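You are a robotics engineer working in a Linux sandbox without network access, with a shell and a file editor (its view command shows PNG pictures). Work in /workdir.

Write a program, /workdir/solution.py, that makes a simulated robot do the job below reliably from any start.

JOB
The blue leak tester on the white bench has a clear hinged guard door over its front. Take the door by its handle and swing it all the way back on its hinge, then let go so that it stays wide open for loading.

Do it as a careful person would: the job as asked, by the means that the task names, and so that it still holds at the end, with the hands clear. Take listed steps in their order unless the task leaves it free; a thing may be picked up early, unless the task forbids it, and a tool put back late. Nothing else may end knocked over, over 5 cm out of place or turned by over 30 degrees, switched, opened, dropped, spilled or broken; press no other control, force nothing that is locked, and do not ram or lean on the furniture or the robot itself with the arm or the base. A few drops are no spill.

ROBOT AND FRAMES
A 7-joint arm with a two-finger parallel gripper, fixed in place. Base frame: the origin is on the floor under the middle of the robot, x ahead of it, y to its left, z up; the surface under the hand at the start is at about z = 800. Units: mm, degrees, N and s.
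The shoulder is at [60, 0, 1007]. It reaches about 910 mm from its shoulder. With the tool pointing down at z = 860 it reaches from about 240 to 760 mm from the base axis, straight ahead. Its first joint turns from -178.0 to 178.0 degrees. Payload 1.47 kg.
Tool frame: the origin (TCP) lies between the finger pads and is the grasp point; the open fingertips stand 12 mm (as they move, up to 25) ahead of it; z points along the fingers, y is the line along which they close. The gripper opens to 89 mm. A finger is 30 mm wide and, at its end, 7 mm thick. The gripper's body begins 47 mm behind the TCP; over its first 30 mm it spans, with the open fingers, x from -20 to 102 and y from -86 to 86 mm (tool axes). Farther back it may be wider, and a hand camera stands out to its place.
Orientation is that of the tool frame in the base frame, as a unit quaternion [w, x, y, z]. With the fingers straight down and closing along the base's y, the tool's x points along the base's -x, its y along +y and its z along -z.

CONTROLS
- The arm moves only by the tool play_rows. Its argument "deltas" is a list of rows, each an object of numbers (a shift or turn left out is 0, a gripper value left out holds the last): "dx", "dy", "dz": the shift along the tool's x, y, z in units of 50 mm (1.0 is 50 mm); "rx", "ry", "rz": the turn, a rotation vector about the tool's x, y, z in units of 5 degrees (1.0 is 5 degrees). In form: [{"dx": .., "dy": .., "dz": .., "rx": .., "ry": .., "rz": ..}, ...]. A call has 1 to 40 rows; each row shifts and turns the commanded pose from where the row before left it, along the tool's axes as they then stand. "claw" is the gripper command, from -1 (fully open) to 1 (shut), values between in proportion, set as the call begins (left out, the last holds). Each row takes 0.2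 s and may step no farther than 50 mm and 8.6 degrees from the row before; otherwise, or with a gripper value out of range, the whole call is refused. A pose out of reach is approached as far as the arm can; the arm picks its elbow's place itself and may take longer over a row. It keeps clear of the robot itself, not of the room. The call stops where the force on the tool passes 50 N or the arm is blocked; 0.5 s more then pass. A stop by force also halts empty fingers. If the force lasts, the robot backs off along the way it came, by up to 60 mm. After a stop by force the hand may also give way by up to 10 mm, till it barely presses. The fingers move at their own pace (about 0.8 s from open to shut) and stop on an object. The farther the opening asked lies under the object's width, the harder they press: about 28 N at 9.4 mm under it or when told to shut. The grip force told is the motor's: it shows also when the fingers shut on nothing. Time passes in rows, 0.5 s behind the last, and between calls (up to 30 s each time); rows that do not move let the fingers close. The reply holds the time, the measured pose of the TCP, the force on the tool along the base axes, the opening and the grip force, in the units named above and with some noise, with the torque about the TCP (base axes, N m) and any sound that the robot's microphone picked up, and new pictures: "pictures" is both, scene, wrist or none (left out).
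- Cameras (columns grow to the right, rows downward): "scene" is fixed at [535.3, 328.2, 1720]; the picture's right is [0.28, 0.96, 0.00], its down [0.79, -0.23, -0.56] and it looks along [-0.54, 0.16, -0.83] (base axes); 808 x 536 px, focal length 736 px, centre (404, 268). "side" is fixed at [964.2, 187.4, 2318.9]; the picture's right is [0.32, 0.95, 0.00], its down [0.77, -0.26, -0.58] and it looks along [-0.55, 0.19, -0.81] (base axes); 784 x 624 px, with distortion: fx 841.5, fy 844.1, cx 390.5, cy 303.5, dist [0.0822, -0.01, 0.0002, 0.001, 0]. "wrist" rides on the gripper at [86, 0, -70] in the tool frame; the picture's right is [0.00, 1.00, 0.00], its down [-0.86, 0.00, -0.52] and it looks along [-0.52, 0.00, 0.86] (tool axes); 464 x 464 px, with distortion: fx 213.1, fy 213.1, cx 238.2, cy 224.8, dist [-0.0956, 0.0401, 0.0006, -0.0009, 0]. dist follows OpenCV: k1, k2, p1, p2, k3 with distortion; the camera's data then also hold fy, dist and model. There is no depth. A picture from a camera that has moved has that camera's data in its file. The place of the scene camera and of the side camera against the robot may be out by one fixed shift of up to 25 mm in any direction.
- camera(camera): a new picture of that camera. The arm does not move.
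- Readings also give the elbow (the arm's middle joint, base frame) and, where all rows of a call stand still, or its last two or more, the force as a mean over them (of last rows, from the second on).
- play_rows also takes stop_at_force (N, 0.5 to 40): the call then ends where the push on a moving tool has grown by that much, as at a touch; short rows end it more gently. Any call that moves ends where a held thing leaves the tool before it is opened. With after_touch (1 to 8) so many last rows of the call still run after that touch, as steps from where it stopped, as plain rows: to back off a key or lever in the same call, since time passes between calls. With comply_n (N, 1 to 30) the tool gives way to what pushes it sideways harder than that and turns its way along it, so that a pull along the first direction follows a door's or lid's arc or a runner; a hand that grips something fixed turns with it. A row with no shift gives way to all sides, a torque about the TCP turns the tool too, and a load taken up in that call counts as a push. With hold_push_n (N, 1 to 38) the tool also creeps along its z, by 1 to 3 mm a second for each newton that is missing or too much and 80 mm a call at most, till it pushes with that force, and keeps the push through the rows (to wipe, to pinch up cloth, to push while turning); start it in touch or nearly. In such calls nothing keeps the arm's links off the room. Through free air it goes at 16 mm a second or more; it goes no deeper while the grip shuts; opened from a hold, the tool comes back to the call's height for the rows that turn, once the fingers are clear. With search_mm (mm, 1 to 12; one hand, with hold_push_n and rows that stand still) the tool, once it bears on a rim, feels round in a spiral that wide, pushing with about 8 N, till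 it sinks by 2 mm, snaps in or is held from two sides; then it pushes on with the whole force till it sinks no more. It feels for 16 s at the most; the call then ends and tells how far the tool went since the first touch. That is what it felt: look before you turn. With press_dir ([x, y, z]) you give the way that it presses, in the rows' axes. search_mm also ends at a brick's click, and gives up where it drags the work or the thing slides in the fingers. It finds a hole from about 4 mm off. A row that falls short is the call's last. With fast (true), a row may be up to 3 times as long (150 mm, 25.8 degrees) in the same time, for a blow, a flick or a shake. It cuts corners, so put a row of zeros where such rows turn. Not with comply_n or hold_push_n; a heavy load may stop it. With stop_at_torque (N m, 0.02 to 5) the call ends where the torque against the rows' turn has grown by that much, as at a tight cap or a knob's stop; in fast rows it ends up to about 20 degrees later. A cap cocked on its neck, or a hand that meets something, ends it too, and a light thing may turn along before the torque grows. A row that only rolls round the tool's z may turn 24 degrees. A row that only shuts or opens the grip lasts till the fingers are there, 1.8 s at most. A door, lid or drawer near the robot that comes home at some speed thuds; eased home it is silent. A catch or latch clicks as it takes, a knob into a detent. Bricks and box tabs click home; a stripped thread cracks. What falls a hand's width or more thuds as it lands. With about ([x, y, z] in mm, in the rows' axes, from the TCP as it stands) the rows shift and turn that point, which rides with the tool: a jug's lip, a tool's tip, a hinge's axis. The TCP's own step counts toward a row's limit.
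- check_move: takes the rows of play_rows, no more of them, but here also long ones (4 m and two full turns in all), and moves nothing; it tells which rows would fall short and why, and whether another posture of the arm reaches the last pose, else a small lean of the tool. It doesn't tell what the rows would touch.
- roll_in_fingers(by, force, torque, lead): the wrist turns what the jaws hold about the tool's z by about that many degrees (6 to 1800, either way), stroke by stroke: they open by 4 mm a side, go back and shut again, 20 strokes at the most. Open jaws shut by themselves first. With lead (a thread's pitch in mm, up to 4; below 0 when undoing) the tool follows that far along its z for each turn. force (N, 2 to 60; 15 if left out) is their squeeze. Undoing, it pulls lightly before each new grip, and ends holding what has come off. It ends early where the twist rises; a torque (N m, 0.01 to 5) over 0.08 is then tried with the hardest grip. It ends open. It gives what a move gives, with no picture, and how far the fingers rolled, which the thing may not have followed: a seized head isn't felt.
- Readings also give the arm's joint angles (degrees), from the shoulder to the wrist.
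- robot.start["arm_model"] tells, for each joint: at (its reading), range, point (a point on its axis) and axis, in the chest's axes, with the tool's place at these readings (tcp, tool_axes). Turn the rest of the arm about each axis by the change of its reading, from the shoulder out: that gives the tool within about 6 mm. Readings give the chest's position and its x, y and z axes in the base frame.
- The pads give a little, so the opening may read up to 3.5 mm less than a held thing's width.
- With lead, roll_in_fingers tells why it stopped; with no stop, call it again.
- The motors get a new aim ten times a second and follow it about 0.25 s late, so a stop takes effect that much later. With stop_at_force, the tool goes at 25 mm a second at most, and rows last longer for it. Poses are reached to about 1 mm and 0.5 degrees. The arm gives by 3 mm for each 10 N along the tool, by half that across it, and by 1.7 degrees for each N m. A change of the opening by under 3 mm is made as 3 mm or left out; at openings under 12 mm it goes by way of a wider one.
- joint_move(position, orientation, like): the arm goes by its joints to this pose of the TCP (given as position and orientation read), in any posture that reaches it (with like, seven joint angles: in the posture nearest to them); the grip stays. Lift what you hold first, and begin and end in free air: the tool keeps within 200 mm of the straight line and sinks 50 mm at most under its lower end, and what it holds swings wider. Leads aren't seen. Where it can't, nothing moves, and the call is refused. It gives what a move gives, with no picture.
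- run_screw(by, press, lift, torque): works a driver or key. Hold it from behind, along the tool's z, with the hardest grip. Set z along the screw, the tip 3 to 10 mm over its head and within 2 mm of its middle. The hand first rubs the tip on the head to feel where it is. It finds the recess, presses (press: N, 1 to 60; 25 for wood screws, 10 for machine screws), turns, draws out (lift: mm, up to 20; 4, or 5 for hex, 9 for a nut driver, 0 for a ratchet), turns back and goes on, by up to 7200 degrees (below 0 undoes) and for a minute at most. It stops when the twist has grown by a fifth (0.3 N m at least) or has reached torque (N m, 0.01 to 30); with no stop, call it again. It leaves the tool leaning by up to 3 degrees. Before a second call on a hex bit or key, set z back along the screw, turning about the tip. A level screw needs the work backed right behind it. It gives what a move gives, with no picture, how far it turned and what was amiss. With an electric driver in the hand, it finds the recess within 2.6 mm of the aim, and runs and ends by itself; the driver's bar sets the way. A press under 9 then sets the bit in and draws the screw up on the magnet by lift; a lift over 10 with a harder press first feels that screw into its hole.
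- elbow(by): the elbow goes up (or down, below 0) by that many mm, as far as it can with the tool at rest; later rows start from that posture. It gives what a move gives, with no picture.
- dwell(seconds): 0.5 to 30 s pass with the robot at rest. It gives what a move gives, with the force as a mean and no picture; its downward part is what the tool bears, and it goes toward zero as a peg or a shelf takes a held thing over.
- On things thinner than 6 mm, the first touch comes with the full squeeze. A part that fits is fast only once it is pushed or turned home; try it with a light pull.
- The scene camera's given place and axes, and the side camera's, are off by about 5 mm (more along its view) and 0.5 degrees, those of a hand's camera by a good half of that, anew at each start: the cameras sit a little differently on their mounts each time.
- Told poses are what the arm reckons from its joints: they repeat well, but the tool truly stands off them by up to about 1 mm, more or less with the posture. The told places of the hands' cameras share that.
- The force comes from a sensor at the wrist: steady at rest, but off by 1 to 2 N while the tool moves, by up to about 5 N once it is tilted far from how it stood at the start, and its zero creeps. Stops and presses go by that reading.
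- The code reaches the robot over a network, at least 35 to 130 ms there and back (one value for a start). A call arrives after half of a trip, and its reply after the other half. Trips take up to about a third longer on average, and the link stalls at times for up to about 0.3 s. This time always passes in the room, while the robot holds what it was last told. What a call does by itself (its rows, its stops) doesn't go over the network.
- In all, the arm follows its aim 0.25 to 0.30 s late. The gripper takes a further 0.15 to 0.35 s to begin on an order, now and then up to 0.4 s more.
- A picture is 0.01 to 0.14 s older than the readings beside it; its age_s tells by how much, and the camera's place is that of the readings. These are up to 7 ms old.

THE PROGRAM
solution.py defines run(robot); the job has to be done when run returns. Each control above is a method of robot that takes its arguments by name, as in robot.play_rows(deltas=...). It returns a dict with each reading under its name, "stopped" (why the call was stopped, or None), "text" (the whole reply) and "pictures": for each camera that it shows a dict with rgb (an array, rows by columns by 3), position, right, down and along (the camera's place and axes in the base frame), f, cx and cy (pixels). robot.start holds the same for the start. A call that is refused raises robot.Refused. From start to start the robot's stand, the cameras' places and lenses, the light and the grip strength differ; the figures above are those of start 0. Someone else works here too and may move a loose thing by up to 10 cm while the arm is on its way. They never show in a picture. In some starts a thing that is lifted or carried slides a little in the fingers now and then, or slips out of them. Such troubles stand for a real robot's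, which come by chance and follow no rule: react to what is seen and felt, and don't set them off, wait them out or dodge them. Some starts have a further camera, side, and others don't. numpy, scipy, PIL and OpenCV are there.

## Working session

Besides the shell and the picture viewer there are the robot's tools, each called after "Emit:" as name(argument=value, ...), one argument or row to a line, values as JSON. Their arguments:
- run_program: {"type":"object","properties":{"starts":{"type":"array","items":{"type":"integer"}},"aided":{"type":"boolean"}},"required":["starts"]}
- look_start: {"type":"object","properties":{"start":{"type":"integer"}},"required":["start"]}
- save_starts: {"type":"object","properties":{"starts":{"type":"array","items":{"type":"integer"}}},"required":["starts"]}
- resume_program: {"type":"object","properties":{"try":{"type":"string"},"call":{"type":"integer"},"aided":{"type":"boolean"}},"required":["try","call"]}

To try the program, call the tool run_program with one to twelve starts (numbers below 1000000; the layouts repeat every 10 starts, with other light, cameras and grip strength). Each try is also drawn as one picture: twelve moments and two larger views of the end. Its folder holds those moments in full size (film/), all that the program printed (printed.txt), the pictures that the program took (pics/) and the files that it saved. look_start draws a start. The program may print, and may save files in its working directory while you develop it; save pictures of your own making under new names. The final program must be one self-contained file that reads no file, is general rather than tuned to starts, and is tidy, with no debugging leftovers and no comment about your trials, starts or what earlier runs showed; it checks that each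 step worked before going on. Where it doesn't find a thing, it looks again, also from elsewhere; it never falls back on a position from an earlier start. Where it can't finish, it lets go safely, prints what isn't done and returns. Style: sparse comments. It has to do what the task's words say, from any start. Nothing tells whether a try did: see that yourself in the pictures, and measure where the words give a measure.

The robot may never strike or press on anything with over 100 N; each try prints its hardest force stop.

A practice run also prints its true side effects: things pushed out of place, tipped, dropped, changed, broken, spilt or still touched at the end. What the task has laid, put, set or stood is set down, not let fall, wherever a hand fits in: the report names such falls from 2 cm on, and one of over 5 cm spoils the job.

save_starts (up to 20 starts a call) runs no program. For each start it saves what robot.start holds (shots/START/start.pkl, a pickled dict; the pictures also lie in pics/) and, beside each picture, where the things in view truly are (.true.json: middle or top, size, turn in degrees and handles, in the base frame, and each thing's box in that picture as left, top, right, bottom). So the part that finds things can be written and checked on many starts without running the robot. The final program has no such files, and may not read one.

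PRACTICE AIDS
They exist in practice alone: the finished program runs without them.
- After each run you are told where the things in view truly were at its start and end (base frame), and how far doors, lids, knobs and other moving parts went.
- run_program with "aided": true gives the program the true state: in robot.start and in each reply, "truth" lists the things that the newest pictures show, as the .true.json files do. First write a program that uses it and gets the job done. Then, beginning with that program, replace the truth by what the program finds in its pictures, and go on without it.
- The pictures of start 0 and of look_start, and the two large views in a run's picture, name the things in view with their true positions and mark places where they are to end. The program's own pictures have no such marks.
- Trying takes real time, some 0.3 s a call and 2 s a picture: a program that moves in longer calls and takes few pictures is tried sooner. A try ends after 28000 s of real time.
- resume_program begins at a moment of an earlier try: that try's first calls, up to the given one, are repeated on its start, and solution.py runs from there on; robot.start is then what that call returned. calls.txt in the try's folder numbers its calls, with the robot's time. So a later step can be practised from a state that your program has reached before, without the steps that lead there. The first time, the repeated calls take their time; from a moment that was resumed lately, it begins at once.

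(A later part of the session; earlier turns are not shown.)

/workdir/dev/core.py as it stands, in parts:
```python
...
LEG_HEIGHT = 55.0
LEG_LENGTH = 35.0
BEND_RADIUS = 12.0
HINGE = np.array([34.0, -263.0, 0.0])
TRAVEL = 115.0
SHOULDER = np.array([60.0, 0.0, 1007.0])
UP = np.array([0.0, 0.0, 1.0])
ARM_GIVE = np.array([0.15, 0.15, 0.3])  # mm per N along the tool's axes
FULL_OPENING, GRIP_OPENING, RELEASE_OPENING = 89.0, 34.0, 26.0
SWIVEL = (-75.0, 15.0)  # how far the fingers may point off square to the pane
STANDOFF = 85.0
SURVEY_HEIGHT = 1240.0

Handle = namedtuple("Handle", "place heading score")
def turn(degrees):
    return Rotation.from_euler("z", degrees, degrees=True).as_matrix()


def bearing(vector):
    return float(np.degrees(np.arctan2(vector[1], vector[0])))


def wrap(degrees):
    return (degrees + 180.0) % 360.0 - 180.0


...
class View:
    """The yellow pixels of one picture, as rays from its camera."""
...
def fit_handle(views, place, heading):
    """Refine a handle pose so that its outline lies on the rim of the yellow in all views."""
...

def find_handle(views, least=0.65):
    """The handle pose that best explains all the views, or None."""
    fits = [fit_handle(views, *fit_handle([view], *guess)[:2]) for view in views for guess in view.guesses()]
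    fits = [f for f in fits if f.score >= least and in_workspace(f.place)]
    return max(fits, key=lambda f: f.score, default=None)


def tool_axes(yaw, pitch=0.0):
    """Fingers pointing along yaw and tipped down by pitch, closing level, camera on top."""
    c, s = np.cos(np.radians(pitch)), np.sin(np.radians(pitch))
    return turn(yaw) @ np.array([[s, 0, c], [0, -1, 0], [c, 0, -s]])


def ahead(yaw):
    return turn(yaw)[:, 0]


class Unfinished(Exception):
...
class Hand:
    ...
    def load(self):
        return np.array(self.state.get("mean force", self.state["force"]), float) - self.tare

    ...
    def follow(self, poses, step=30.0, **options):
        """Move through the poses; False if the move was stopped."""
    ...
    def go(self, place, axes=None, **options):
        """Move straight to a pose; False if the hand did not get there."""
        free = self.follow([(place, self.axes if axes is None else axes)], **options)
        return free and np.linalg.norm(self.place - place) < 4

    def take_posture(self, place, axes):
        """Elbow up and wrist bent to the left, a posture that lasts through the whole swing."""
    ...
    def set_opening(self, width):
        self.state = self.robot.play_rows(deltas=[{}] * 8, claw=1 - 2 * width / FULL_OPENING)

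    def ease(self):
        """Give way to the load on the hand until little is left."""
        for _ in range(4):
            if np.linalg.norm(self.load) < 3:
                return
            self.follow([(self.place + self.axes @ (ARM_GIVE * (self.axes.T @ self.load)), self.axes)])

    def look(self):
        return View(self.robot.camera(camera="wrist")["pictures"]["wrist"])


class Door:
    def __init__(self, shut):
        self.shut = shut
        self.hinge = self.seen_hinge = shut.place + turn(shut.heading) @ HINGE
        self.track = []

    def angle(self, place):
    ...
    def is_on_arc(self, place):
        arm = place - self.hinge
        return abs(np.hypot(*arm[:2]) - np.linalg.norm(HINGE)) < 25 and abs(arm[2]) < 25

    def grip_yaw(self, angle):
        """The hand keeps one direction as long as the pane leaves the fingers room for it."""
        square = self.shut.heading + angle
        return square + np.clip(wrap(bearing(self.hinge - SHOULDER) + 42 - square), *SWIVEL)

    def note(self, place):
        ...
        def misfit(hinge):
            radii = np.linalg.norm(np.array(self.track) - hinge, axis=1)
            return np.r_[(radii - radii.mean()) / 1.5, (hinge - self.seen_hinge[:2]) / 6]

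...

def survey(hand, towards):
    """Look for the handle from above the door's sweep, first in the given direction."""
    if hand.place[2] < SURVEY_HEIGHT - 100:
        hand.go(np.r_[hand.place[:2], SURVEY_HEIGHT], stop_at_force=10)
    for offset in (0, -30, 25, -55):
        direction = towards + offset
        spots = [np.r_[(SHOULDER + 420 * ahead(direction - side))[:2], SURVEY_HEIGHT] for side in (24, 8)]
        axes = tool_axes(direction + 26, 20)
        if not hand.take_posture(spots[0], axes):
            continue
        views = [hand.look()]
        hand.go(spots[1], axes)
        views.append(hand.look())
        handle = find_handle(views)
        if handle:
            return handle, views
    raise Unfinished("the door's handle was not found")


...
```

Emit:
run_program(
  starts=[0,1,2,3],
)

```text
start 0: the program ran to its end; ended at 86 s after 39 calls; force stops 0; side effects: none; picture: runs/004_start0/film.png
truly, at the start (base frame, mm): tester guard door middle [194.0, 717.0, 1021.0], turned to 0.0 degrees (shut 0.0, open 115.0); press ram middle [-130.0, 750.0, 1036.0], slid to 0.0 (shut 0.0, open 44.0); press lever middle [-67.0, 826.0, 1169.0], turned to 0.0 degrees (shut 0.0, open 120.0)
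truly, at the end (base frame, mm): tester guard door middle [412.0, 574.0, 1021.0], turned to 115.0 degrees (shut 0.0, open 115.0); measuring jug middle [670.0, 550.0, 962.0], turned -20.0 degrees; lid middle [670.0, 750.0, 1105.0], turned 5.0 degrees; hydraulic oil bottle middle [670.0, 750.0, 1001.0], turned 5.0 degrees
truly, parts that move: tester guard door turns from 0 (shut) to 115 (open) degrees: 0 at the start, 0 to 115 on the way, 115 at the end; press ram slides from 0 (shut) to 44 (open) mm: 0 at the start, 0 to 0 on the way, 0 at the end; press lever turns from 0 (shut) to 120 (open) degrees: 0 at the start, 0 to 0 on the way, 0 at the end; tester switch turns from 0 (shut) to 90 (open) degrees: 0 at the start, 0 to 0 on the way, 0 at the end; tester start button slides from 0 (shut) to 3 (open) mm: -0 at the start, -0 to -0 on the way, -0 at the end; tester stop button slides from 0 (shut) to 3 (open) mm: -0 at the start, -0 to -0 on the way, -0 at the end; sealing ram slides from 0 (shut) to 85 (open) mm: -0 at the start, -0 to -0 on the way, -0 at the end; top tool cabinet drawer slides from 0 (shut) to 375 (open) mm: 0 at the start, 0 to 0 on the way, 0 at the end
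4] w 11.6 28.0 [  42   -4   16  144  120   69 -146]  
play 3 41.9 [176.7, 509.4, 1025.3] y110.9 F [ 0.7  0.5 -1.5] w 11.6 28.3 [  42   -4   16  144  121   69 -146]  
   hinge [ 350.7  713.9 1024.9] angle 41.9
play 14 45.2 [222.1, 477.1, 1025.5] y111.1 F [-0.5 -1.7 -1.5] w 11.6 28.1 [  37   -3   11  144  112   74 -144]  
play 3 46.4 [222.8, 476.8, 1025.1] y110.9 F [ 1.   0.6 -1.6] w 11.6 27.5 [  37   -3   11  144  112   74 -144]  
   hinge [ 352.7  713.6 1024.9] angle 53.7
play 14 49.8 [274.5, 454.7, 1025.3] y110.9 F [ 1.2  1.  -1.5] w 11.6 27.6 [  32    0    6  140  104   79 -142]  
   hinge [ 354.   713.8 1024.9] angle 65.4
play 14 53.1 [329.8, 444.2, 1025.3] y110.9 F [ 1.4  2.5 -1.6] w 11.6 28.0 [  29    7    3  132   99   83 -140]  
   hinge [ 354.3  713.9 1024.9] angle 77.2
play 14 56.5 [386.4, 444.5, 1025.2] y111.0 F [ 0.9  3.2 -1.5] w 11.6 28.0 [  26   15    2  122   95   85 -138]  
   hinge [ 354.8  714.3 1024.9] angle 89.0
play 14 59.9 [441.5, 458.2, 1025.3] y119.7 F [ 0.4  5.4 -1.5] w 11.6 27.8 [  24   30    1  101   87   93 -131]  
play 3 61.1 [441.6, 458.2, 1025.3] y119.8 F [ 0.6  4.3 -1.4] w 11.6 28.1 [  24   30    1  100   87   93 -131]  
play 3 62.3 [441.7, 458.2, 1025.3] y119.7 F [ 1.6  2.  -1.5] w 11.6 27.4 [  24   30    1  101   87   93 -131]  
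   hinge [ 354.1  713.7 1024.9] angle 101.4
play 14 65.7 [473.7, 472.1, 1025.2] y127.3 F [ 1.9  1.3 -1.4] w 11.6 28.1 [  24   42    2   81   82  100 -124]  
   hinge [ 353.6  713.2 1024.9] angle 109.0
play 27 69.4 [495.0, 484.3, 1025.2] y133.0 F [ 2.1  1.3 -1.3] w 11.6 28.2 [  23   54    3   62   80  105 -117] stopped in row 16: the force on the tool changed by as much  
   hinge [ 353.3  712.8 1024.9] angle 114.4
play 27 70.4 [495.0, 484.3, 1025.3] y133.5 F [ 1.7  1.2 -1.4] w 11.6 28.0 [  23   55    3   60   80  105 -116] stopped in row 2: the force on the tool changed by as much a 
play 8 73.0 [495.0, 484.3, 1025.2] y133.5 F [ 2.   1.3 -1.3] w 26.4 0.1 [  23   55    4   60   80  106 -116]  
play 20 77.5 [553.5, 423.1, 1024.6] y133.5 F [ 2.1  1.4 -1.1] w 26.4 0.1 [  16   68    4   39   79  114 -108]  
play 4 80.6 [553.4, 424.1, 1074.9] y133.6 F [ 2.2  1.3 -1.1] w 26.4 0.1 [  16   66    6   35   80  114 -102]  
FIND 2 Handle(place=array([ 488.1,  489.8, 1025.3]), heading=np.float64(204.839679625322), score=0.9767441860465116)
play 6 85.8 [558.8, 333.5, 1074.7] y133.5 F [ 2.1  1.3 -1.4] w 26.4 0.0 [   8   58    5   49   76  121 -109]  
The guard door stands open at its stop, about 114 degrees round.

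start 1: the program ran to its end; ended at 98 s after 47 calls; force stops 0; side effects: none; picture: runs/004_start1/film.png
truly, at the start (base frame, mm): tester guard door middle [144.0, 767.0, 1021.0], turned to 0.0 degrees (shut 0.0, open 115.0)
truly, at the end (base frame, mm): tester guard door middle [362.0, 624.0, 1021.0], turned to 115.0 degrees (shut 0.0, open 115.0); measuring jug middle [620.0, 600.0, 962.0], turned -20.0 degrees; lid middle [620.0, 800.0, 1105.0], turned 5.0 degrees; hydraulic oil bottle middle [620.0, 800.0, 1001.0], turned 5.0 degrees
truly, parts that move: tester guard door turns from 0 (shut) to 115 (open) degrees: 0 at the start, 0 to 115 on the way, 115 at the end; tester switch turns from 0 (shut) to 90 (open) degrees: 0 at the start, 0 to 0 on the way, 0 at the end; tester start button slides from 0 (shut) to 3 (open) mm: -0 at the start, -0 to -0 on the way, -0 at the end; sealing ram slides from 0 (shut) to 85 (open) mm: -0 at the start, -0 to -0 on the way, -0 at the end; tester stop button slides from 0 (shut) to 3 (open) mm: -0 at the start, -0 to -0 on the way, -0 at the end; press ram slides from 0 (shut) to 44 (open) mm: 0 at the start, 0 to 0 on the way, 0 at the end; press lever turns from 0 (shut) to 120 (open) degrees: 0 at the start, 0 to 0 on the way, 0 at the end; top tool cabinet drawer slides from 0 (shut) to 375 (open) mm: 0 at the start, 0 to 0 on the way, 0 at the end
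.7, 527.0, 1026.2] y115.8 F [-2.4 -2.   0.5] w 11.5 27.4 [  53    1    4  139  115   70 -144]  
   hinge [ 306.9  767.3 1026.2] angle 53.1
play 14 58.2 [227.2, 504.7, 1026.3] y115.7 F [-2.2 -2.7  0.1] w 11.5 28.2 [  48    3    0  136  108   76 -142]  
play 3 59.5 [226.4, 504.8, 1026.2] y115.4 F [-0.8 -0.8  0.2] w 11.5 28.4 [  48    3    0  137  108   75 -142]  
   hinge [ 308.1  767.5 1026.2] angle 64.8
play 14 62.9 [283.1, 493.8, 1026.1] y115.7 F [-1.2  1.4  3.2] w 11.5 27.4 [  44    8   -3  130  102   80 -140]  
play 3 64.1 [282.4, 494.0, 1026.3] y115.4 F [-0.8  0.2  1.4] w 11.5 27.5 [  44    8   -3  130  102   80 -140]  
   hinge [ 308.2  767.5 1026.2] angle 76.7
play 14 67.5 [339.7, 494.9, 1026.2] y115.7 F [-1.6  1.   2.5] w 11.5 27.8 [  45   16   -9  121   99   85 -137]  
   hinge [ 307.9  767.4 1026.2] angle 88.7
play 14 70.9 [394.5, 508.6, 1026.2] y122.0 F [-2.4  3.8  3.8] w 11.5 27.9 [  41   29  -10  102   94   93 -131]  
play 3 72.2 [395.4, 509.1, 1026.2] y121.9 F [-1.8  1.5  4.1] w 11.5 27.8 [  41   29  -10  102   94   93 -131]  
play 3 73.4 [395.2, 509.0, 1026.2] y121.9 F [-1.2  0.6  2.2] w 11.5 27.6 [  41   29  -10  102   94   93 -131]  
   hinge [ 306.6  766.3 1026.2] angle 101.3
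play 14 76.8 [427.8, 523.6, 1026.3] y130.1 F [-2.6  2.3  0.2] w 11.5 28.2 [  38   42   -9   82   90  101 -124]  
play 3 78.0 [427.8, 523.6, 1026.3] y129.8 F [-1.9  0.5  0.1] w 11.5 27.8 [  38   42   -9   82   90  101 -124]  
   hinge [ 305.7  765.4 1026.2] angle 109.2
play 27 81.5 [445.5, 534.2, 1026.4] y135.1 F [-1.7 -0.3  0.1] w 11.5 27.5 [  35   51   -7   66   88  105 -119] stopped in row 14: the force on the tool changed by as much  
   hinge [ 305.1  764.7 1026.2] angle 113.9
play 27 82.5 [445.6, 534.3, 1026.4] y135.6 F [-2.8  0.2  0. ] w 11.5 27.4 [  35   52   -7   65   88  106 -118] stopped in row 3: the force on the tool changed by as much a 
play 8 85.2 [446.6, 534.2, 1026.1] y135.6 F [-1.2 -0.4  0.1] w 26.4 0.0 [  35   52   -7   65   88  106 -118]  
play 19 89.6 [507.3, 474.8, 1026.1] y135.5 F [-0.6 -0.5  0.2] w 26.4 0.1 [  26   60   -7   51   87  113 -113]  
play 4 92.7 [507.4, 474.7, 1075.5] y135.7 F [-0.6 -0.3 -0.2] w 26.4 0.0 [  26   58   -5   49   88  113 -108]  
FIND 2 Handle(place=array([ 435.2,  544.2, 1024.7]), heading=np.float64(204.01839804430654), score=0.9767441860465116)
play 5 98.1 [516.6, 385.4, 1075.9] y135.5 F [-0.8 -0.1  0.1] w 26.4 0.0 [  20   51  -10   60   85  122 -114]  
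The guard door stands open at its stop, about 113 degrees round.

start 2: the program ran to its end; ended at 82 s after 33 calls; force stops 0; side effects: none; picture: runs/004_start2/film.png
truly, at the start (base frame, mm): tester guard door middle [144.0, 667.0, 1021.0], turned to 0.0 degrees (shut 0.0, open 115.0); measuring jug middle [620.0, 500.0, 962.0], turned -20.0 degrees
truly, at the end (base frame, mm): tester guard door middle [362.0, 524.0, 1021.0], turned to 115.0 degrees (shut 0.0, open 115.0); measuring jug middle [620.0, 500.0, 962.0], turned -20.0 degrees; lid middle [620.0, 700.0, 1105.0], turned 5.0 degrees; hydraulic oil bottle middle [620.0, 700.0, 1001.0], turned 5.0 degrees
truly, parts that move: tester guard door turns from 0 (shut) to 115 (open) degrees: 0 at the start, 0 to 115 on the way, 115 at the end; sealing ram slides from 0 (shut) to 85 (open) mm: -0 at the start, -0 to -0 on the way, -0 at the end; press lever turns from 0 (shut) to 120 (open) degrees: 0 at the start, 0 to 0 on the way, 0 at the end; press ram slides from 0 (shut) to 44 (open) mm: 0 at the start, 0 to 0 on the way, 0 at the end; tester start button slides from 0 (shut) to 3 (open) mm: -0 at the start, -0 to -0 on the way, -0 at the end; tester switch turns from 0 (shut) to 90 (open) degrees: 0 at the start, 0 to 0 on the way, 0 at the end; tester stop button slides from 0 (shut) to 3 (open) mm: -0 at the start, -0 to -0 on the way, -0 at the end; top tool cabinet drawer slides from 0 (shut) to 375 (open) mm: 0 at the start, 0 to 0 on the way, 0 at the end
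.4] y111.7 F [ 3.8  1.3 -0.2] w 11.5 27.8 [  63   -4   16  144  140   58 -154]  
play 3 32.9 [59.9, 547.9, 1024.4] y111.7 F [2.2 0.3 0.1] w 11.5 27.8 [  63   -4   16  144  140   58 -154]  
   hinge [ 297.4  660.9 1024.5] angle 18.1
play 14 36.3 [88.5, 501.2, 1024.5] y111.9 F [ 0.7  0.1 -0.1] w 11.5 26.9 [  59  -12   12  152  132   63 -150]  
   hinge [ 297.3  661.  1024.5] angle 30.1
play 14 39.8 [125.6, 461.8, 1024.4] y112.0 F [-0.3 -0.7 -0.2] w 11.5 28.1 [  54  -16    6  156  123   68 -147]  
   hinge [ 297.3  661.  1024.5] angle 41.9
play 14 43.2 [170.6, 429.5, 1024.6] y112.0 F [-0.4 -1.3 -0.5] w 11.5 28.0 [  48  -16    0  157  112   74 -144]  
   hinge [ 298.3  660.8 1024.5] angle 53.8
play 14 46.7 [221.8, 407.7, 1024.5] y111.9 F [ 0.1 -1.  -0.1] w 11.5 27.8 [  43  -12   -6  153  102   80 -143]  
   hinge [ 299.   660.9 1024.5] angle 65.7
play 14 50.1 [276.0, 397.4, 1024.5] y111.9 F [ 0.8 -0.4 -0.2] w 11.5 27.6 [  39   -4   -9  146   96   85 -142]  
   hinge [ 299.1  661.  1024.5] angle 77.7
play 14 53.6 [331.0, 398.6, 1024.5] y111.9 F [ 0.   1.5 -0.3] w 11.5 28.1 [  36    4  -11  136   93   89 -141]  
   hinge [ 298.8  660.8 1024.5] angle 89.7
play 14 57.0 [385.5, 410.3, 1024.6] y116.2 F [ 0.8 -0.8 -0.2] w 11.5 27.7 [  38   16  -16  121   90   96 -137]  
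   hinge [ 299.4  661.3 1024.5] angle 101.5
play 14 60.5 [417.7, 423.9, 1024.5] y123.7 F [ 0.1  0.2 -0.2] w 11.5 28.1 [  35   28  -15  105   87  104 -133]  
   hinge [ 299.6  661.5 1024.5] angle 109.0
play 27 64.7 [441.8, 437.5, 1024.5] y130.2 F [ 0.5 -0.1 -0.2] w 11.5 27.6 [  33   37  -13   90   85  109 -129] stopped in row 18: the force on the tool changed by as much  
   hinge [ 299.6  661.5 1024.5] angle 115.0
play 27 65.9 [441.8, 437.6, 1024.5] y131.0 F [ 0.5 -0.1 -0.2] w 11.5 27.3 [  32   38  -13   89   85  110 -128] stopped in row 3: the force on the tool changed by as much a 
play 8 68.5 [441.8, 437.6, 1024.4] y131.1 F [ 0.9 -0.3 -0.1] w 25.9 0.0 [  32   38  -13   89   85  110 -128]  
play 20 73.2 [497.9, 374.2, 1023.6] y131.1 F [ 1.  -0.1  0.1] w 25.9 0.0 [  24   44  -14   78   83  118 -126]  
play 4 76.3 [498.0, 373.8, 1074.1] y131.1 F [ 1.1  0.2 -0.2] w 25.9 0.0 [  23   41  -13   77   84  118 -120]  
FIND 2 Handle(place=array([ 442.4,  435. , 1026.7]), heading=np.float64(205.67645759140646), score=0.9825581395348837)
play 6 81.6 [499.9, 283.7, 1074.2] y131.1 F [ 0.9 -0.1 -0.1] w 25.9 0.0 [  17   38  -17   81   79  127 -125]  
The guard door stands open at its stop, about 115 degrees round.

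start 3: the program ran to its end; ended at 84 s after 36 calls; force stops 0; side effects: none; picture: runs/004_start3/film.png
truly, at the start (base frame, mm): tester guard door middle [144.0, 717.0, 1021.0], turned to 0.0 degrees (shut 0.0, open 115.0)
truly, at the end (base frame, mm): tester guard door middle [362.0, 574.0, 1021.0], turned to 115.0 degrees (shut 0.0, open 115.0); measuring jug middle [620.0, 550.0, 962.0], turned -20.0 degrees; lid middle [620.0, 750.0, 1105.0], turned 5.0 degrees; hydraulic oil bottle middle [620.0, 750.0, 1001.0], turned 5.0 degrees
truly, parts that move: tester guard door turns from 0 (shut) to 115 (open) degrees: 0 at the start, 0 to 115 on the way, 115 at the end; tester switch turns from 0 (shut) to 90 (open) degrees: 0 at the start, 0 to 0 on the way, 0 at the end; tester start button slides from 0 (shut) to 3 (open) mm: -0 at the start, -0 to -0 on the way, -0 at the end; sealing ram slides from 0 (shut) to 85 (open) mm: -0 at the start, -0 to -0 on the way, -0 at the end; tester stop button slides from 0 (shut) to 3 (open) mm: -0 at the start, -0 to -0 on the way, -0 at the end; press ram slides from 0 (shut) to 44 (open) mm: 0 at the start, 0 to 0 on the way, 0 at the end; press lever turns from 0 (shut) to 120 (open) degrees: 0 at the start, 0 to 0 on the way, 0 at the end; top tool cabinet drawer slides from 0 (shut) to 375 (open) mm: 0 at the start, 0 to 0 on the way, 0 at the end
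-150]  
   hinge [ 297.4  715.8 1027.8] angle 29.8
play 14 38.7 [125.2, 512.0, 1027.4] y114.2 F [-3.4 -2.9 -1.6] w 11.6 27.9 [  58   -6    6  146  123   66 -147]  
play 3 39.9 [125.9, 511.1, 1027.5] y114.0 F [-1.7 -1.  -1.5] w 11.6 27.7 [  58   -6    6  146  123   66 -147]  
   hinge [ 299.4  714.3 1027.8] angle 41.8
play 14 43.3 [170.8, 479.1, 1027.6] y114.3 F [-3.  -4.4 -1.6] w 11.6 27.8 [  52   -7    1  148  114   72 -144]  
play 3 44.5 [171.1, 478.8, 1027.4] y114.1 F [-1.  -0.9 -1.6] w 11.6 27.8 [  52   -7    1  148  114   72 -145]  
   hinge [ 301.4  714.  1027.8] angle 53.5
play 14 47.9 [223.3, 456.7, 1027.6] y114.2 F [-0.7 -0.8 -1.5] w 11.6 27.8 [  47   -4   -4  145  105   78 -143]  
   hinge [ 302.4  714.2 1027.8] angle 65.4
play 14 51.3 [278.0, 446.2, 1027.8] y114.1 F [-0.1 -0.  -1.5] w 11.6 28.2 [  43    2   -7  138  100   83 -141]  
   hinge [ 302.5  714.3 1027.8] angle 77.2
play 14 54.7 [334.6, 446.8, 1027.7] y114.2 F [-0.5  0.8 -1.4] w 11.6 27.6 [  40   10   -9  129   96   87 -139]  
   hinge [ 302.8  714.4 1027.8] angle 89.2
play 14 58.1 [389.1, 459.3, 1027.8] y119.7 F [-0.7  1.8 -1.7] w 11.6 27.7 [  40   22  -13  112   92   95 -134]  
   hinge [ 302.7  714.4 1027.8] angle 101.1
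play 14 61.5 [422.2, 473.9, 1027.7] y127.5 F [-1.5  3.1 -1.7] w 11.6 28.4 [  37   34  -12   94   89  103 -129]  
play 3 62.7 [422.1, 473.9, 1027.7] y127.5 F [-1.   2.2 -1.6] w 11.6 27.7 [  37   34  -12   94   89  103 -129]  
   hinge [ 302.3  713.9 1027.8] angle 109.0
play 27 66.5 [443.2, 486.2, 1027.7] y133.4 F [-1.3  1.8 -1.5] w 11.6 28.3 [  34   44  -11   78   87  108 -124] stopped in row 16: the force on the tool changed by as much  
   hinge [ 301.9  713.5 1027.8] angle 114.4
play 27 68.3 [443.2, 486.3, 1027.8] y134.0 F [-1.3  2.6 -1.4] w 11.6 27.5 [  21   44   10   78   76  100 -122] stopped in row 3: the force on the tool changed by as much a 
play 8 70.9 [445.3, 484.0, 1027.9] y134.1 F [ 0.5  0.1 -1.8] w 26.4 0.1 [  21   44   10   78   76  100 -122]  
play 19 75.3 [503.8, 422.9, 1028.0] y134.2 F [ 0.9 -0.5 -1.7] w 26.4 0.0 [  14   52    9   66   73  108 -118]  
play 4 78.3 [504.2, 423.3, 1078.3] y134.0 F [ 1.  -0.4 -1.6] w 26.4 0.1 [  14   48   10   64   74  109 -113]  
FIND 2 Handle(place=array([ 436.5,  490. , 1027.5]), heading=np.float64(203.91668151801525), score=0.9938651222497537)
play 6 83.7 [510.7, 333.9, 1078.8] y134.1 F [ 0.9 -0.5 -1.6] w 26.4 0.1 [   7   44    7   70   72  118 -118]  
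The guard door stands open at its stop, about 114 degrees round.
```

```bash
cd /workdir; for i in 0 1 2 3; do grep -E 'FIND|DOOR' runs/004_start$i/printed.txt | cut -c1-170; done; head -32 runs/004_start1/printed.txt | cut -c1-190; python3 -c "
import cv2,glob,numpy as np
R=[]
for i in (0,2):
    f=sorted(glob.glob(f'runs/004_start{i}/pics/*wrist.png'))[1:]
    R.append(np.hstack([cv2.resize(cv2.imread(x),(320,320),interpolation=cv2.INTER_AREA) for x in f]))
cv2.imwrite('viz/w.png',np.vstack(R))"
```

```text
FIND 1 Handle(place=array([  86.9,  675.5, 1043.3]), heading=np.float64(90.0281173235259), score=0.9697478991596639)
FIND 1 Handle(place=array([  84. ,  673.9, 1026.3]), heading=np.float64(89.73957812775629), score=0.9389221556886228)
FIND 1 None
FIND 2 Handle(place=array([  82. ,  681.3, 1023.1]), heading=np.float64(90.0322176840885), score=1.0)
DOOR Handle(place=array([  83.8,  677.9, 1024.9]), heading=np.float64(92.54003252683617), score=0.9984520123839009) [ 345.   723.5 1024.9]
FIND 2 Handle(place=array([ 488.1,  489.8, 1025.3]), heading=np.float64(204.839679625322), score=0.9767441860465116)
FIND 1 Handle(place=array([  22.8,  739.9, 1041.4]), heading=np.float64(89.95884440744071), score=1.0)
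FIND 1 None
FIND 1 None
FIND 2 Handle(place=array([  29.2,  736.3, 1021.6]), heading=np.float64(90.87082823621411), score=1.0)
DOOR Handle(place=array([  34.7,  729.3, 1026.2]), heading=np.float64(95.02028056765315), score=0.9533812162496029) [ 293.7  786.2 1026.2]
FIND 2 Handle(place=array([ 435.2,  544.2, 1024.7]), heading=np.float64(204.01839804430654), score=0.9767441860465116)
FIND 1 Handle(place=array([  38. ,  636.1, 1040.4]), heading=np.float64(90.22259622328542), score=0.968459152016546)
FIND 1 None
FIND 1 Handle(place=array([  31.6,  635.8, 1036.5]), heading=np.float64(89.08694680705064), score=0.9310148232611174)
FIND 2 Handle(place=array([  35.6,  623.8, 1027.7]), heading=np.float64(90.57885943824797), score=0.9986187845303867)
DOOR Handle(place=array([  34.4,  627. , 1024.5]), heading=np.float64(89.90534055843412), score=0.9986187845303868) [ 297.4  660.6 1024.5]
FIND 2 Handle(place=array([ 442.4,  435. , 1026.7]), heading=np.float64(205.67645759140646), score=0.9825581395348837)
FIND 1 Handle(place=array([  32.1,  677.7, 1045.3]), heading=np.float64(90.43591079571509), score=0.9325842696629213)
FIND 1 None
FIND 1 Handle(place=array([  34.8,  681.8, 1039.1]), heading=np.float64(90.777867239274), score=1.0)
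FIND 2 Handle(place=array([  29.7,  689.3, 1023.4]), heading=np.float64(91.50280456964516), score=0.9838129496402878)
DOOR Handle(place=array([  32.6,  678.4, 1027.8]), heading=np.float64(92.5583287214206), score=0.9793740764963786) [ 293.8  724.1 1027.8]
FIND 2 Handle(place=array([ 436.5,  490. , 1027.5]), heading=np.float64(203.91668151801525), score=0.9938651222497537)
FIND 1 Handle(place=array([  22.8,  739.9, 1041.4]), heading=np.float64(89.95884440744071), score=1.0)
FIND 1 None
FIND 1 None
join 0 3.6 [211.5, 392.0, 1240.3] y118.8 F [-0.3 -0.4  0.2] w 88.8 0.1 [ 52 -30  -9 126  66  73 -90]  
play 6 5.5 [96.7, 417.8, 1239.8] y118.8 F [-0.2 -0.1  0.6] w 88.8 0.1 [ 55 -41   5 135  73  61 -83]  
FIND 2 Handle(place=array([  29.2,  736.3, 1021.6]), heading=np.float64(90.87082823621411), score=1.0)
play 12 9.2 [127.4, 624.7, 1062.2] y130.9 F [-0.7  0.2 -0.1] w 88.8 0.1 [  60   16    6  114  105   71 -133]  
play 7 11.3 [53.1, 652.0, 1024.6] y105.8 F [-0.1 -0.4  0.4] w 88.8 0.0 [  71   12   14  123  152   48 -163]  
DOOR Handle(place=array([  34.7,  729.3, 1026.2]), heading=np.float64(95.02028056765315), score=0.9533812162496029) [ 293.7  786.2 1026.2]
play 8 14.2 [53.1, 652.0, 1024.5] y105.8 F [-0.2 -0.7  0.6] w 34.4 0.1 [  71   12   14  123  152   48 -163]  
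play 3 15.4 [63.1, 649.0, 1026.6] y110.1 F [-0.1 -0.5  0.6] w 34.4 0.0 [  69   12   13  122  142   50 -157]  
play 20 20.1 [35.6, 728.8, 1026.3] y110.0 F [-0.4 -0.5  0.4] w 34.4 0.1 [  74   26   14  103  144   41 -158]  
play 8 22.9 [36.8, 729.6, 1026.0] y110.0 F [1.4 0.5 0.5] w 11.5 28.5 [  74   26   14  103  144   41 -158]  
   hinge [ 293.7  786.2 1026.2] angle 0.0
play 14 26.3 [42.2, 702.1, 1026.2] y115.7 F [-1.5  0.2 -0. ] w 11.5 28.0 [  70   23   14  109  134   47 -152]  
   hinge [ 294.2  784.6 1026.2] angle 6.1
play 14 29.8 [59.6, 651.3, 1026.2] y116.1 F [-7.  -2.5  0.5] w 11.5 27.7 [  67   14   14  120  133   53 -151]  
play 3 31.0 [59.6, 651.3, 1026.2] y115.9 F [-6.  -2.4  0.5] w 11.5 27.7 [  67   14   14  120  133   53 -151]  
play 3 32.2 [59.4, 651.5, 1026.2] y115.7 F [-5.7 -2.6  0.6] w 11.5 28.2 [  67   14   14  121  134   53 -152]  
play 3 33.4 [59.6, 651.1, 1026.2] y115.8 F [-4.7 -2.   0.7] w 11.5 27.9 [  67   14   14  121  134   53 -152]  
play 3 34.6 [59.7, 651.1, 1026.2] y115.6 F [-4.2 -1.9  0.7] w 11.5 28.2 [  67   14   14  121  134   53 -152]  
   hinge [ 297.2  776.5 1026.2] angle 17.6
play 14 38.0 [87.8, 603.3, 1026.0] y116.1 F [-6.7 -3.9  0.9] w 11.5 28.3 [  63    8   12  130  129   59 -149]  
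play 3 39.3 [88.1, 603.0, 1026.0] y116.0 F [-6.  -3.4  0.8] w 11.5 28.0 [  63    8   12  130  129   59 -149]  
play 3 40.5 [88.0, 603.0, 1026.0] y116.0 F [-5.3 -3.1  0.8] w 11.5 27.6 [  63    8   12  130  129   58 -149]  
play 3 41.7 [88.6, 602.5, 1026.0] y115.9 F [-3.9 -1.9  0.7] w 11.5 27.5 [  63    7   12  130  130   58 -150]  
play 3 42.9 [88.4, 602.7, 1026.0] y115.8 F [-3.2 -1.8  0.7] w 11.5 28.1 [  63    7   12  130  130   58 -150]  
   hinge [ 300.8  770.4 1026.2] angle 29.5
play 14 46.4 [126.3, 561.0, 1026.0] y115.8 F [-4.8 -4.2  1.2] w 11.5 27.9 [  58    3    9  136  123   64 -147]  
play 3 47.6 [126.8, 560.5, 1026.2] y115.8 F [-3.6 -2.8  0.7] w 11.5 27.9 [  58    3    9  136  123   64 -147]  
play 3 48.8 [126.6, 560.7, 1026.2] y115.5 F [-2.7 -2.3  0.6] w 11.5 27.9 [  58    2    9  137  124   64 -147]  
play 3 50.0 [126.7, 560.6, 1026.2] y115.5 F [-2.7 -2.3  0.7] w 11.5 28.3 [  58    2    9  137  124   64 -147]  
```

View /workdir/runs/004_start2/film.png

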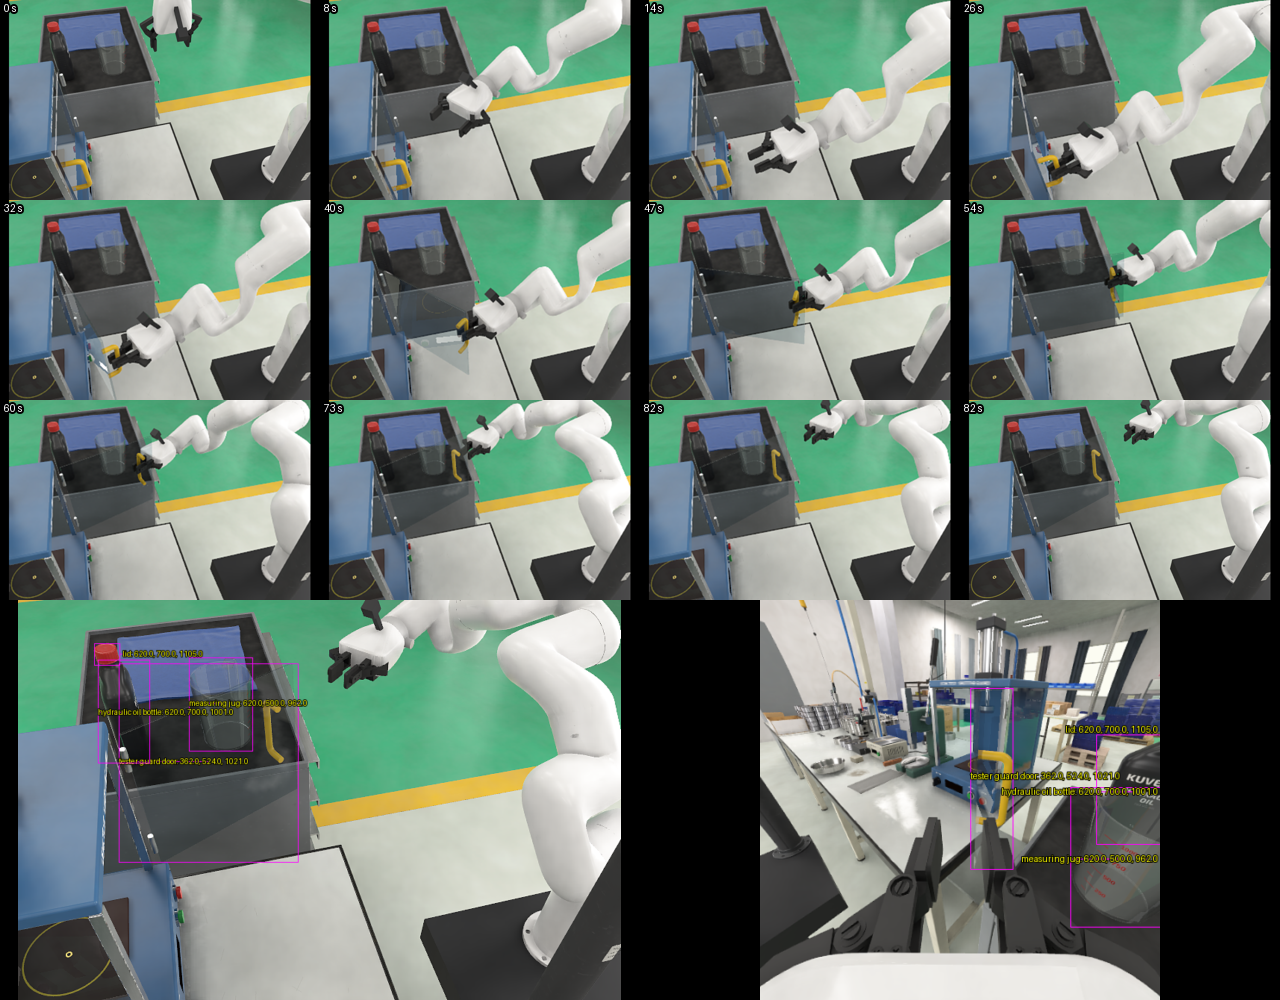

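View /workdir/viz/w.png

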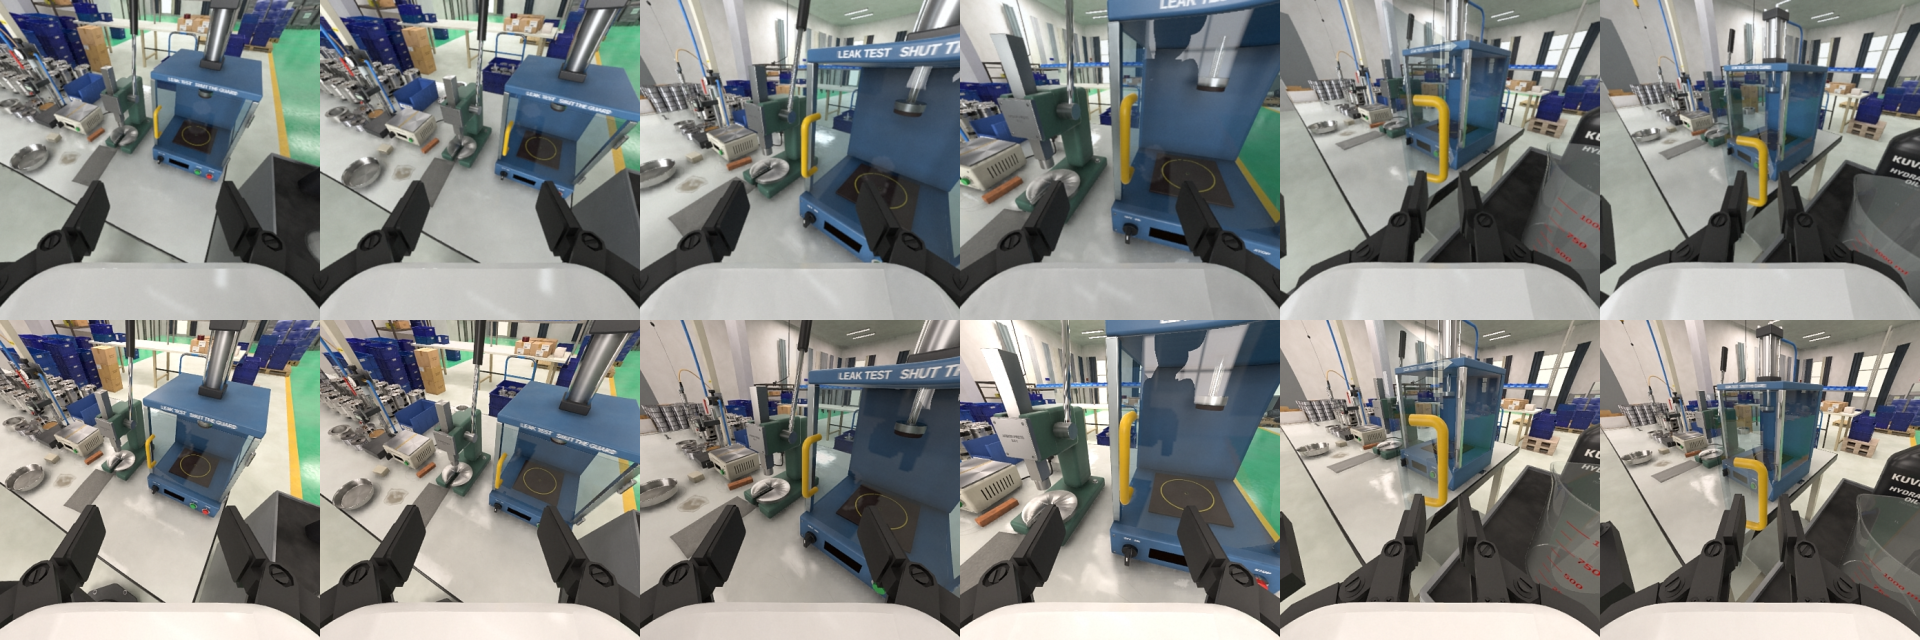

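```bash
cd /workdir; cat > dev/e3.py <<'E'
import sys,glob,re;sys.path.insert(0,'/workdir/dev')
from core import *
from cam import load
np.set_printoptions(precision=1,suppress=True,linewidth=200)
TR=np.array([[85,681,1025],[35,731,1025],[35,631,1025],[35,681,1025]],float)
for d in sys.argv[1:]:
    V=[View(load(f[:-4])) for f in sorted(glob.glob(d+'/pics/*wrist.png'))[1:5]]
    j=fit_handle(V,*find_handle(V[:2])[:2]); h=TR[np.argmin(np.linalg.norm(TR-j.place,axis=1))]
    S=[fit_handle([v],j.place,j.heading) for v in V]
    print(d[-10:],'joint',j.place-h,'%.1f'%(wrap(j.heading)-90),'|',' '.join(f'{s.place-h} {wrap(s.heading)-90:.1f} {s.score:.2f};' for s in S))
E
python3 dev/e3.py runs/004_start*
```

```text
004_start0 joint [-1.2 -3.1 -0.1] 2.5 | [  2.8 -10.    4.6] 4.6 1.00; [-3.9  0.6 -4.2] -1.6 0.99; [-1.3 -3.3 -0. ] 2.3 1.00; [-3.1  3.4 -1.5] 1.7 1.00;
004_start1 joint [-0.3 -1.7  1.2] 5.0 | [-4.7  3.6 -2. ] 2.8 1.00; [-4.2 -3.9  1.6] -0.7 1.00; [-4.3  2.8 -0.4] 1.4 1.00; [-2.6  7.6 -0.8] 0.3 1.00;
004_start2 joint [-0.6 -4.  -0.5] -0.1 | [-0.1 -7.1  2.6] -0.7 1.00; [-1.2 -2.3 -2.5] -0.0 1.00; [ 1.8 -6.7  0.4] 0.2 1.00; [-0.5 -4.5  0.3] 0.3 1.00;
004_start3 joint [-2.4 -2.6  2.8] 2.6 | [  8.6 -13.7  12.7] 11.4 0.89; [-6.   9.5 -6.5] 2.0 1.00; [-2.8 -2.5  2.8] 2.1 1.00; [-4.1  2.8  1.3] 1.0 1.00;
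```

```bash
cd /workdir; for L in 35 36.5 38; do echo L=$L; sed "s/^from core import \*/import core;core.LEG_LENGTH=$L;core.CENTRE_LINE=core.centre_line()\nfrom core import */" dev/e3.py > dev/e3b.py; python3 dev/e3b.py runs/004_start*; done
```

```text
L=35
004_start0 joint [-1.2 -3.1 -0.1] 2.5 | [  2.8 -10.    4.6] 4.6 1.00; [-3.9  0.6 -4.2] -1.6 0.99; [-1.3 -3.3 -0. ] 2.3 1.00; [-3.1  3.4 -1.5] 1.7 1.00;
004_start1 joint [-0.3 -1.7  1.2] 5.0 | [-4.7  3.6 -2. ] 2.8 1.00; [-4.2 -3.9  1.6] -0.7 1.00; [-4.3  2.8 -0.4] 1.4 1.00; [-2.6  7.6 -0.8] 0.3 1.00;
004_start2 joint [-0.6 -4.  -0.5] -0.1 | [-0.1 -7.1  2.6] -0.7 1.00; [-1.2 -2.3 -2.5] -0.0 1.00; [ 1.8 -6.7  0.4] 0.2 1.00; [-0.5 -4.5  0.3] 0.3 1.00;
004_start3 joint [-2.4 -2.6  2.8] 2.6 | [  8.6 -13.7  12.7] 11.4 0.89; [-6.   9.5 -6.5] 2.0 1.00; [-2.8 -2.5  2.8] 2.1 1.00; [-4.1  2.8  1.3] 1.0 1.00;
L=36.5
004_start0 joint [-1.1 -3.3 -0.4] 3.2 | [  8.5 -20.2  13.2] 6.2 0.94; [  1.3 -20.8  11.4] 1.3 0.90; [ 0.1 -4.8  0.2] 4.3 1.00; [-3.1  3.6 -1.6] 1.9 1.00;
004_start1 joint [-0.2 -1.7  1.1] 5.4 | [-5.1  4.2 -2.8] 3.3 1.00; [  2.3 -30.5  19.7] 0.7 0.87; [-2.8  1.1 -0.1] 3.7 1.00; [-2.6  7.8 -0.9] 0.5 1.00;
004_start2 joint [-0.6 -4.1 -0.7] 0.5 | [-1.  -5.9  1.9] -2.0 1.00; [-1.8 -0.7 -5.3] 0.4 1.00; [ 2.4 -7.3  0.3] 1.8 1.00; [-0.5 -4.4  0.1] 0.5 1.00;
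004_start3 joint [-2.3 -3.   2.5] 3.3 | [  8.1 -12.9  12.7] 11.1 0.91; [-1.9 -4.6  3.7] 3.9 1.00; [-1.7 -3.7  2.9] 4.0 1.00; [-4.1  3.   1.2] 1.2 1.00;
L=38
004_start0 joint [-1.1 -3.4 -0.5] 3.7 | [ 11.4 -25.6  17.2] 7.4 0.90; [ -0.6 -13.2   4.2] 1.0 0.95; [ 1.5 -6.5  0.5] 6.1 1.00; [-3.1  3.7 -1.7] 2.1 1.00;
004_start1 joint [-0.2 -1.9  0.8] 5.9 | [  6.7 -17.3  11.5] 7.0 0.94; [-3.7 -6.3  1.3] 0.6 1.00; [-1.6 -0.3  0.1] 5.4 1.00; [-2.7  7.9 -1.1] 0.7 1.00;
004_start2 joint [-0.6 -4.2 -0.8] 0.8 | [ 0.6 -7.1  4.4] -1.9 1.00; [-2.3  0.7 -7.6] 0.7 1.00; [ 3.5 -8.6  0.5] 3.6 1.00; [-0.6 -4.2  0. ] 0.7 1.00;
004_start3 joint [-2.2 -3.1  2.3] 3.9 | [  9.6 -15.4  14. ] 12.0 0.88; [-1.7 -5.1  3.1] 4.5 1.00; [-0.4 -5.1  3. ] 5.9 1.00; [-4.2  3.1  1. ] 1.5 1.00;
```

```bash
cd /workdir; python3 - <<'E'
s=open('dev/core.py').read()
def rep(a,b):
    global s
    assert s.count(a)==1,a
    s=s.replace(a,b)
rep("LEG_LENGTH = 35.0","LEG_LENGTH = 33.5")
rep("SWIVEL = (-75.0, 15.0)","SWIVEL = (-80.0, 20.0)")
rep("ARM_GIVE = np.array([0.15, 0.15, 0.3])","ARM_GIVE = np.array([0.15, 0.25, 0.3])")
rep("def find_handle(views, least=0.65):","def find_handle(views):")
rep("f.score >= least and","f.score >= GOOD_MATCH and")
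rep("STANDOFF = 85.0\n","STANDOFF = 85.0\nGOOD_MATCH = 0.72\n")
rep('''        self.hinge = self.seen_hinge = shut.place + turn(shut.heading) @ HINGE
        self.track = []
''','''        self.hinge = shut.place + turn(shut.heading) @ HINGE
        self.new_grip()

    def new_grip(self):
        self.prior, self.track = self.hinge[:2], []
''')
rep("(hinge - self.seen_hinge[:2]) / 6]","(hinge - self.prior) / 6]")
rep('''    def ease(self):
''','''    def zero_load(self):
        self.tare = self.tare + self.load

    def rise(self):
        if self.place[2] < SURVEY_HEIGHT - 100:
            self.go(np.r_[self.place[:2], SURVEY_HEIGHT], stop_at_force=10)

    def ease(self):
''')
s=s[:s.index("def survey(hand, towards):")]+'''def sightings(hand, towards):
    """Look from above the door's sweep, in ever other directions; yields each handle seen."""
    for offset in (0, -20, 25, -45, 50):
        direction = towards + offset
        spots = [np.r_[(SHOULDER + 420 * ahead(direction - side))[:2], SURVEY_HEIGHT] for side in (24, 8)]
        axes = tool_axes(direction + 26, 20)
        hand.rise()
        if not hand.take_posture(spots[0], axes):
            continue
        views = [hand.look()]
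        hand.go(spots[1], axes)
        views.append(hand.look())
        handle = find_handle(views)
        if handle:
            yield handle, views


def first_bearing(hand):
    """Where to look first: towards the handle as the opening pictures show it."""
    fits = [find_handle([View(picture)]) for picture in hand.robot.start["pictures"].values()]
    best = max(filter(None, fits), key=lambda f: f.score, default=None)
    return bearing((best.place if best else hand.place) - SHOULDER)


def measure(hand, handle, views):
    """Fit the handle again with two views from close in front of it; None if they do not bear it out."""
    headings = []
    for slant, distance, rise in ((40, 150, 40), (SWIVEL[1], STANDOFF, 0)):
        yaw = handle.heading + slant
        if not hand.go(handle.place - distance * ahead(yaw) + rise * UP, tool_axes(yaw)):
            return None
        views = views + [hand.look()]
        handle = fit_handle(views, handle.place, handle.heading)
        # A lone view's heading does not suffer from the camera's mounting error.
        alone = fit_handle(views[-1:], handle.place, handle.heading)
        if alone.score < GOOD_MATCH or np.linalg.norm(alone.place - handle.place) > 25:
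            return None
        headings.append(alone.heading)
    return handle._replace(heading=float(np.mean(headings)))


def find_door(hand):
    for handle, views in sightings(hand, first_bearing(hand)):
        faces_robot = abs(wrap(handle.heading - bearing(handle.place - SHOULDER))) < 60
        handle = faces_robot and measure(hand, handle, views)
        if handle:
            return Door(handle)
    raise Unfinished("the door's handle was not found")


def find_again(hand, door):
    views = [hand.look()]
    hand.go(hand.place + 40 * UP, stop_at_force=10)
    views.append(hand.look())
    for choice in (views, views[:1], views[1:]):
        handle = find_handle(choice)
        if handle and door.is_on_arc(handle.place):
            return handle
    for handle, _ in sightings(hand, bearing(door.hinge - SHOULDER)):
        if door.is_on_arc(handle.place):
            return handle
    raise Unfinished("the door's handle was not found again")


def grip(hand, handle, yaw):
    """Slide the open fingers round the bar and shut them; True if the bar is held."""
    axes = tool_axes(yaw)
    standoff = handle.place - STANDOFF * ahead(yaw)
    hand.set_opening(GRIP_OPENING)
    if np.hypot(*(standoff - hand.place)[:2]) > 60:
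        hand.rise()
        hand.go(np.r_[standoff[:2], hand.place[2]], axes)
    if not hand.go(standoff, axes, stop_at_force=10):
        return False
    hand.zero_load()
    if not hand.go(handle.place, axes, step=5, stop_at_force=6):
        return False
    hand.set_opening(0)
    if hand.holds_bar:
        hand.ease()
    return hand.holds_bar


def swing(hand, door):
    """Carry the handle round the hinge to the door's stop; False if the grip is lost first."""
    door.new_grip()
    stalled_at, force = -np.inf, 12
    for _ in range(40):
        door.note(hand.place)
        place, axes, angle = hand.place, hand.axes, door.angle(hand.place)
        if angle > TRAVEL + 12:
            return True
        to_go = TRAVEL - 6 - angle
        near_stop = to_go < 1
        stretch, rows = (5, 13) if near_stop or angle < 3 else (min(to_go, 12), 12)
        arc = [(door.hinge + turn(t) @ (place - door.hinge),
                turn(door.grip_yaw(angle + t) - door.grip_yaw(angle)) @ axes)
               for t in np.linspace(0, stretch, rows + 1)[1:]]
        free = hand.follow(arc, stop_at_force=7 if near_stop else force)
        if not hand.holds_bar:
            return False
        if free and np.linalg.norm(hand.place - arc[-1][0]) > 12:
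            raise Unfinished("the arm cannot follow the door any farther")
        hand.ease()
        if free:
            continue
        # One stall may be a side load; a second at the same place is the door itself.
        angle = door.angle(hand.place)
        if angle - stalled_at < 1:
            if angle > TRAVEL - 8:
                return True
            if force > 25:
                raise Unfinished(f"the door is blocked at {angle:.0f} degrees")
            force += 8
        stalled_at = angle
    raise Unfinished("the door does not get to its stop")


def let_go(hand):
    """Open just enough to free the bar and draw the fingers straight back; True once they are clear."""
    hand.set_opening(RELEASE_OPENING)
    start = hand.place
    hand.go(start - STANDOFF * hand.axes[:, 2], step=5, stop_at_force=8)
    return np.linalg.norm(hand.place - start) > 50


def open_door(hand):
    door = find_door(hand)
    handle = door.shut
    for _ in range(6):
        at_stop = grip(hand, handle, door.grip_yaw(door.angle(handle.place))) and swing(hand, door)
        left_at = door.angle(hand.place)
        if not (let_go(hand) or let_go(hand)):
            raise Unfinished("the fingers catch on their way back")
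        handle = find_again(hand, door)
        angle = door.angle(handle.place)
        if at_stop and angle > left_at - 2.5:
            if np.linalg.norm(hand.place - handle.place) < 150:
                hand.go(hand.place + 90 * ahead(hand.yaw + 145), stop_at_force=10)
            return angle
    raise Unfinished(f"it stands at about {angle:.0f} degrees")


def run(robot):
    hand = Hand(robot)
    try:
        print(f"The guard door stands open at its stop, about {open_door(hand):.0f} degrees round.")
    except (Unfinished, robot.Refused) as reason:
        if hand.state["gripper_width"] < RELEASE_OPENING - 5:
            let_go(hand)
        print(f"Not done, the guard door is not known to be fully open: {reason}.")
'''
open('dev/core.py','w').write(s)
E
cat > dev/faults.py <<'E'


_logged = run
def run(robot):
    global first_bearing, find_handle, measure
    x = round(robot.start['position'][0])
    mode = {403: 'nohint', 284: 'slip', 300: 'miss', 312: 'lost'}.get(x, 'lost' if x == 313 else None)
    print('MODE', mode)
    if mode == 'nohint':
        first_bearing = lambda hand: bearing(hand.place - SHOULDER)
    if mode == 'miss':
        _m = measure
        def measure(*a):
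            h = _m(*a); return h and h._replace(place=h.place + [18, 0, 0])
    if mode in ('slip', 'lost'):
        _note = Door.note; todo = [35, 95] if mode == 'slip' else [70]; H = []
        _hi = Hand.__init__
        def hi(self, r): _hi(self, r); H.append(self)
        Hand.__init__ = hi
        blind = [0]
        def note(self, p):
            _note(self, p)
            if todo and self.angle(p) > todo[0]:
                todo.pop(0); h = H[0]; print('INJECT slip')
                h.set_opening(22); h.go(h.place - 36 * h.axes[:, 2]); h.set_opening(0)
                blind[0] = 3 if mode == 'lost' else 0
        Door.note = note
        _f = find_handle
        def find_handle(v):
            if blind[0]:
                blind[0] -= 1; return None
            return _f(v)
    _logged(robot)
E
cat dev/core.py dev/shim.py dev/faults.py > solution.py; python3 -c "import solution"
```

```text
(no output)
```

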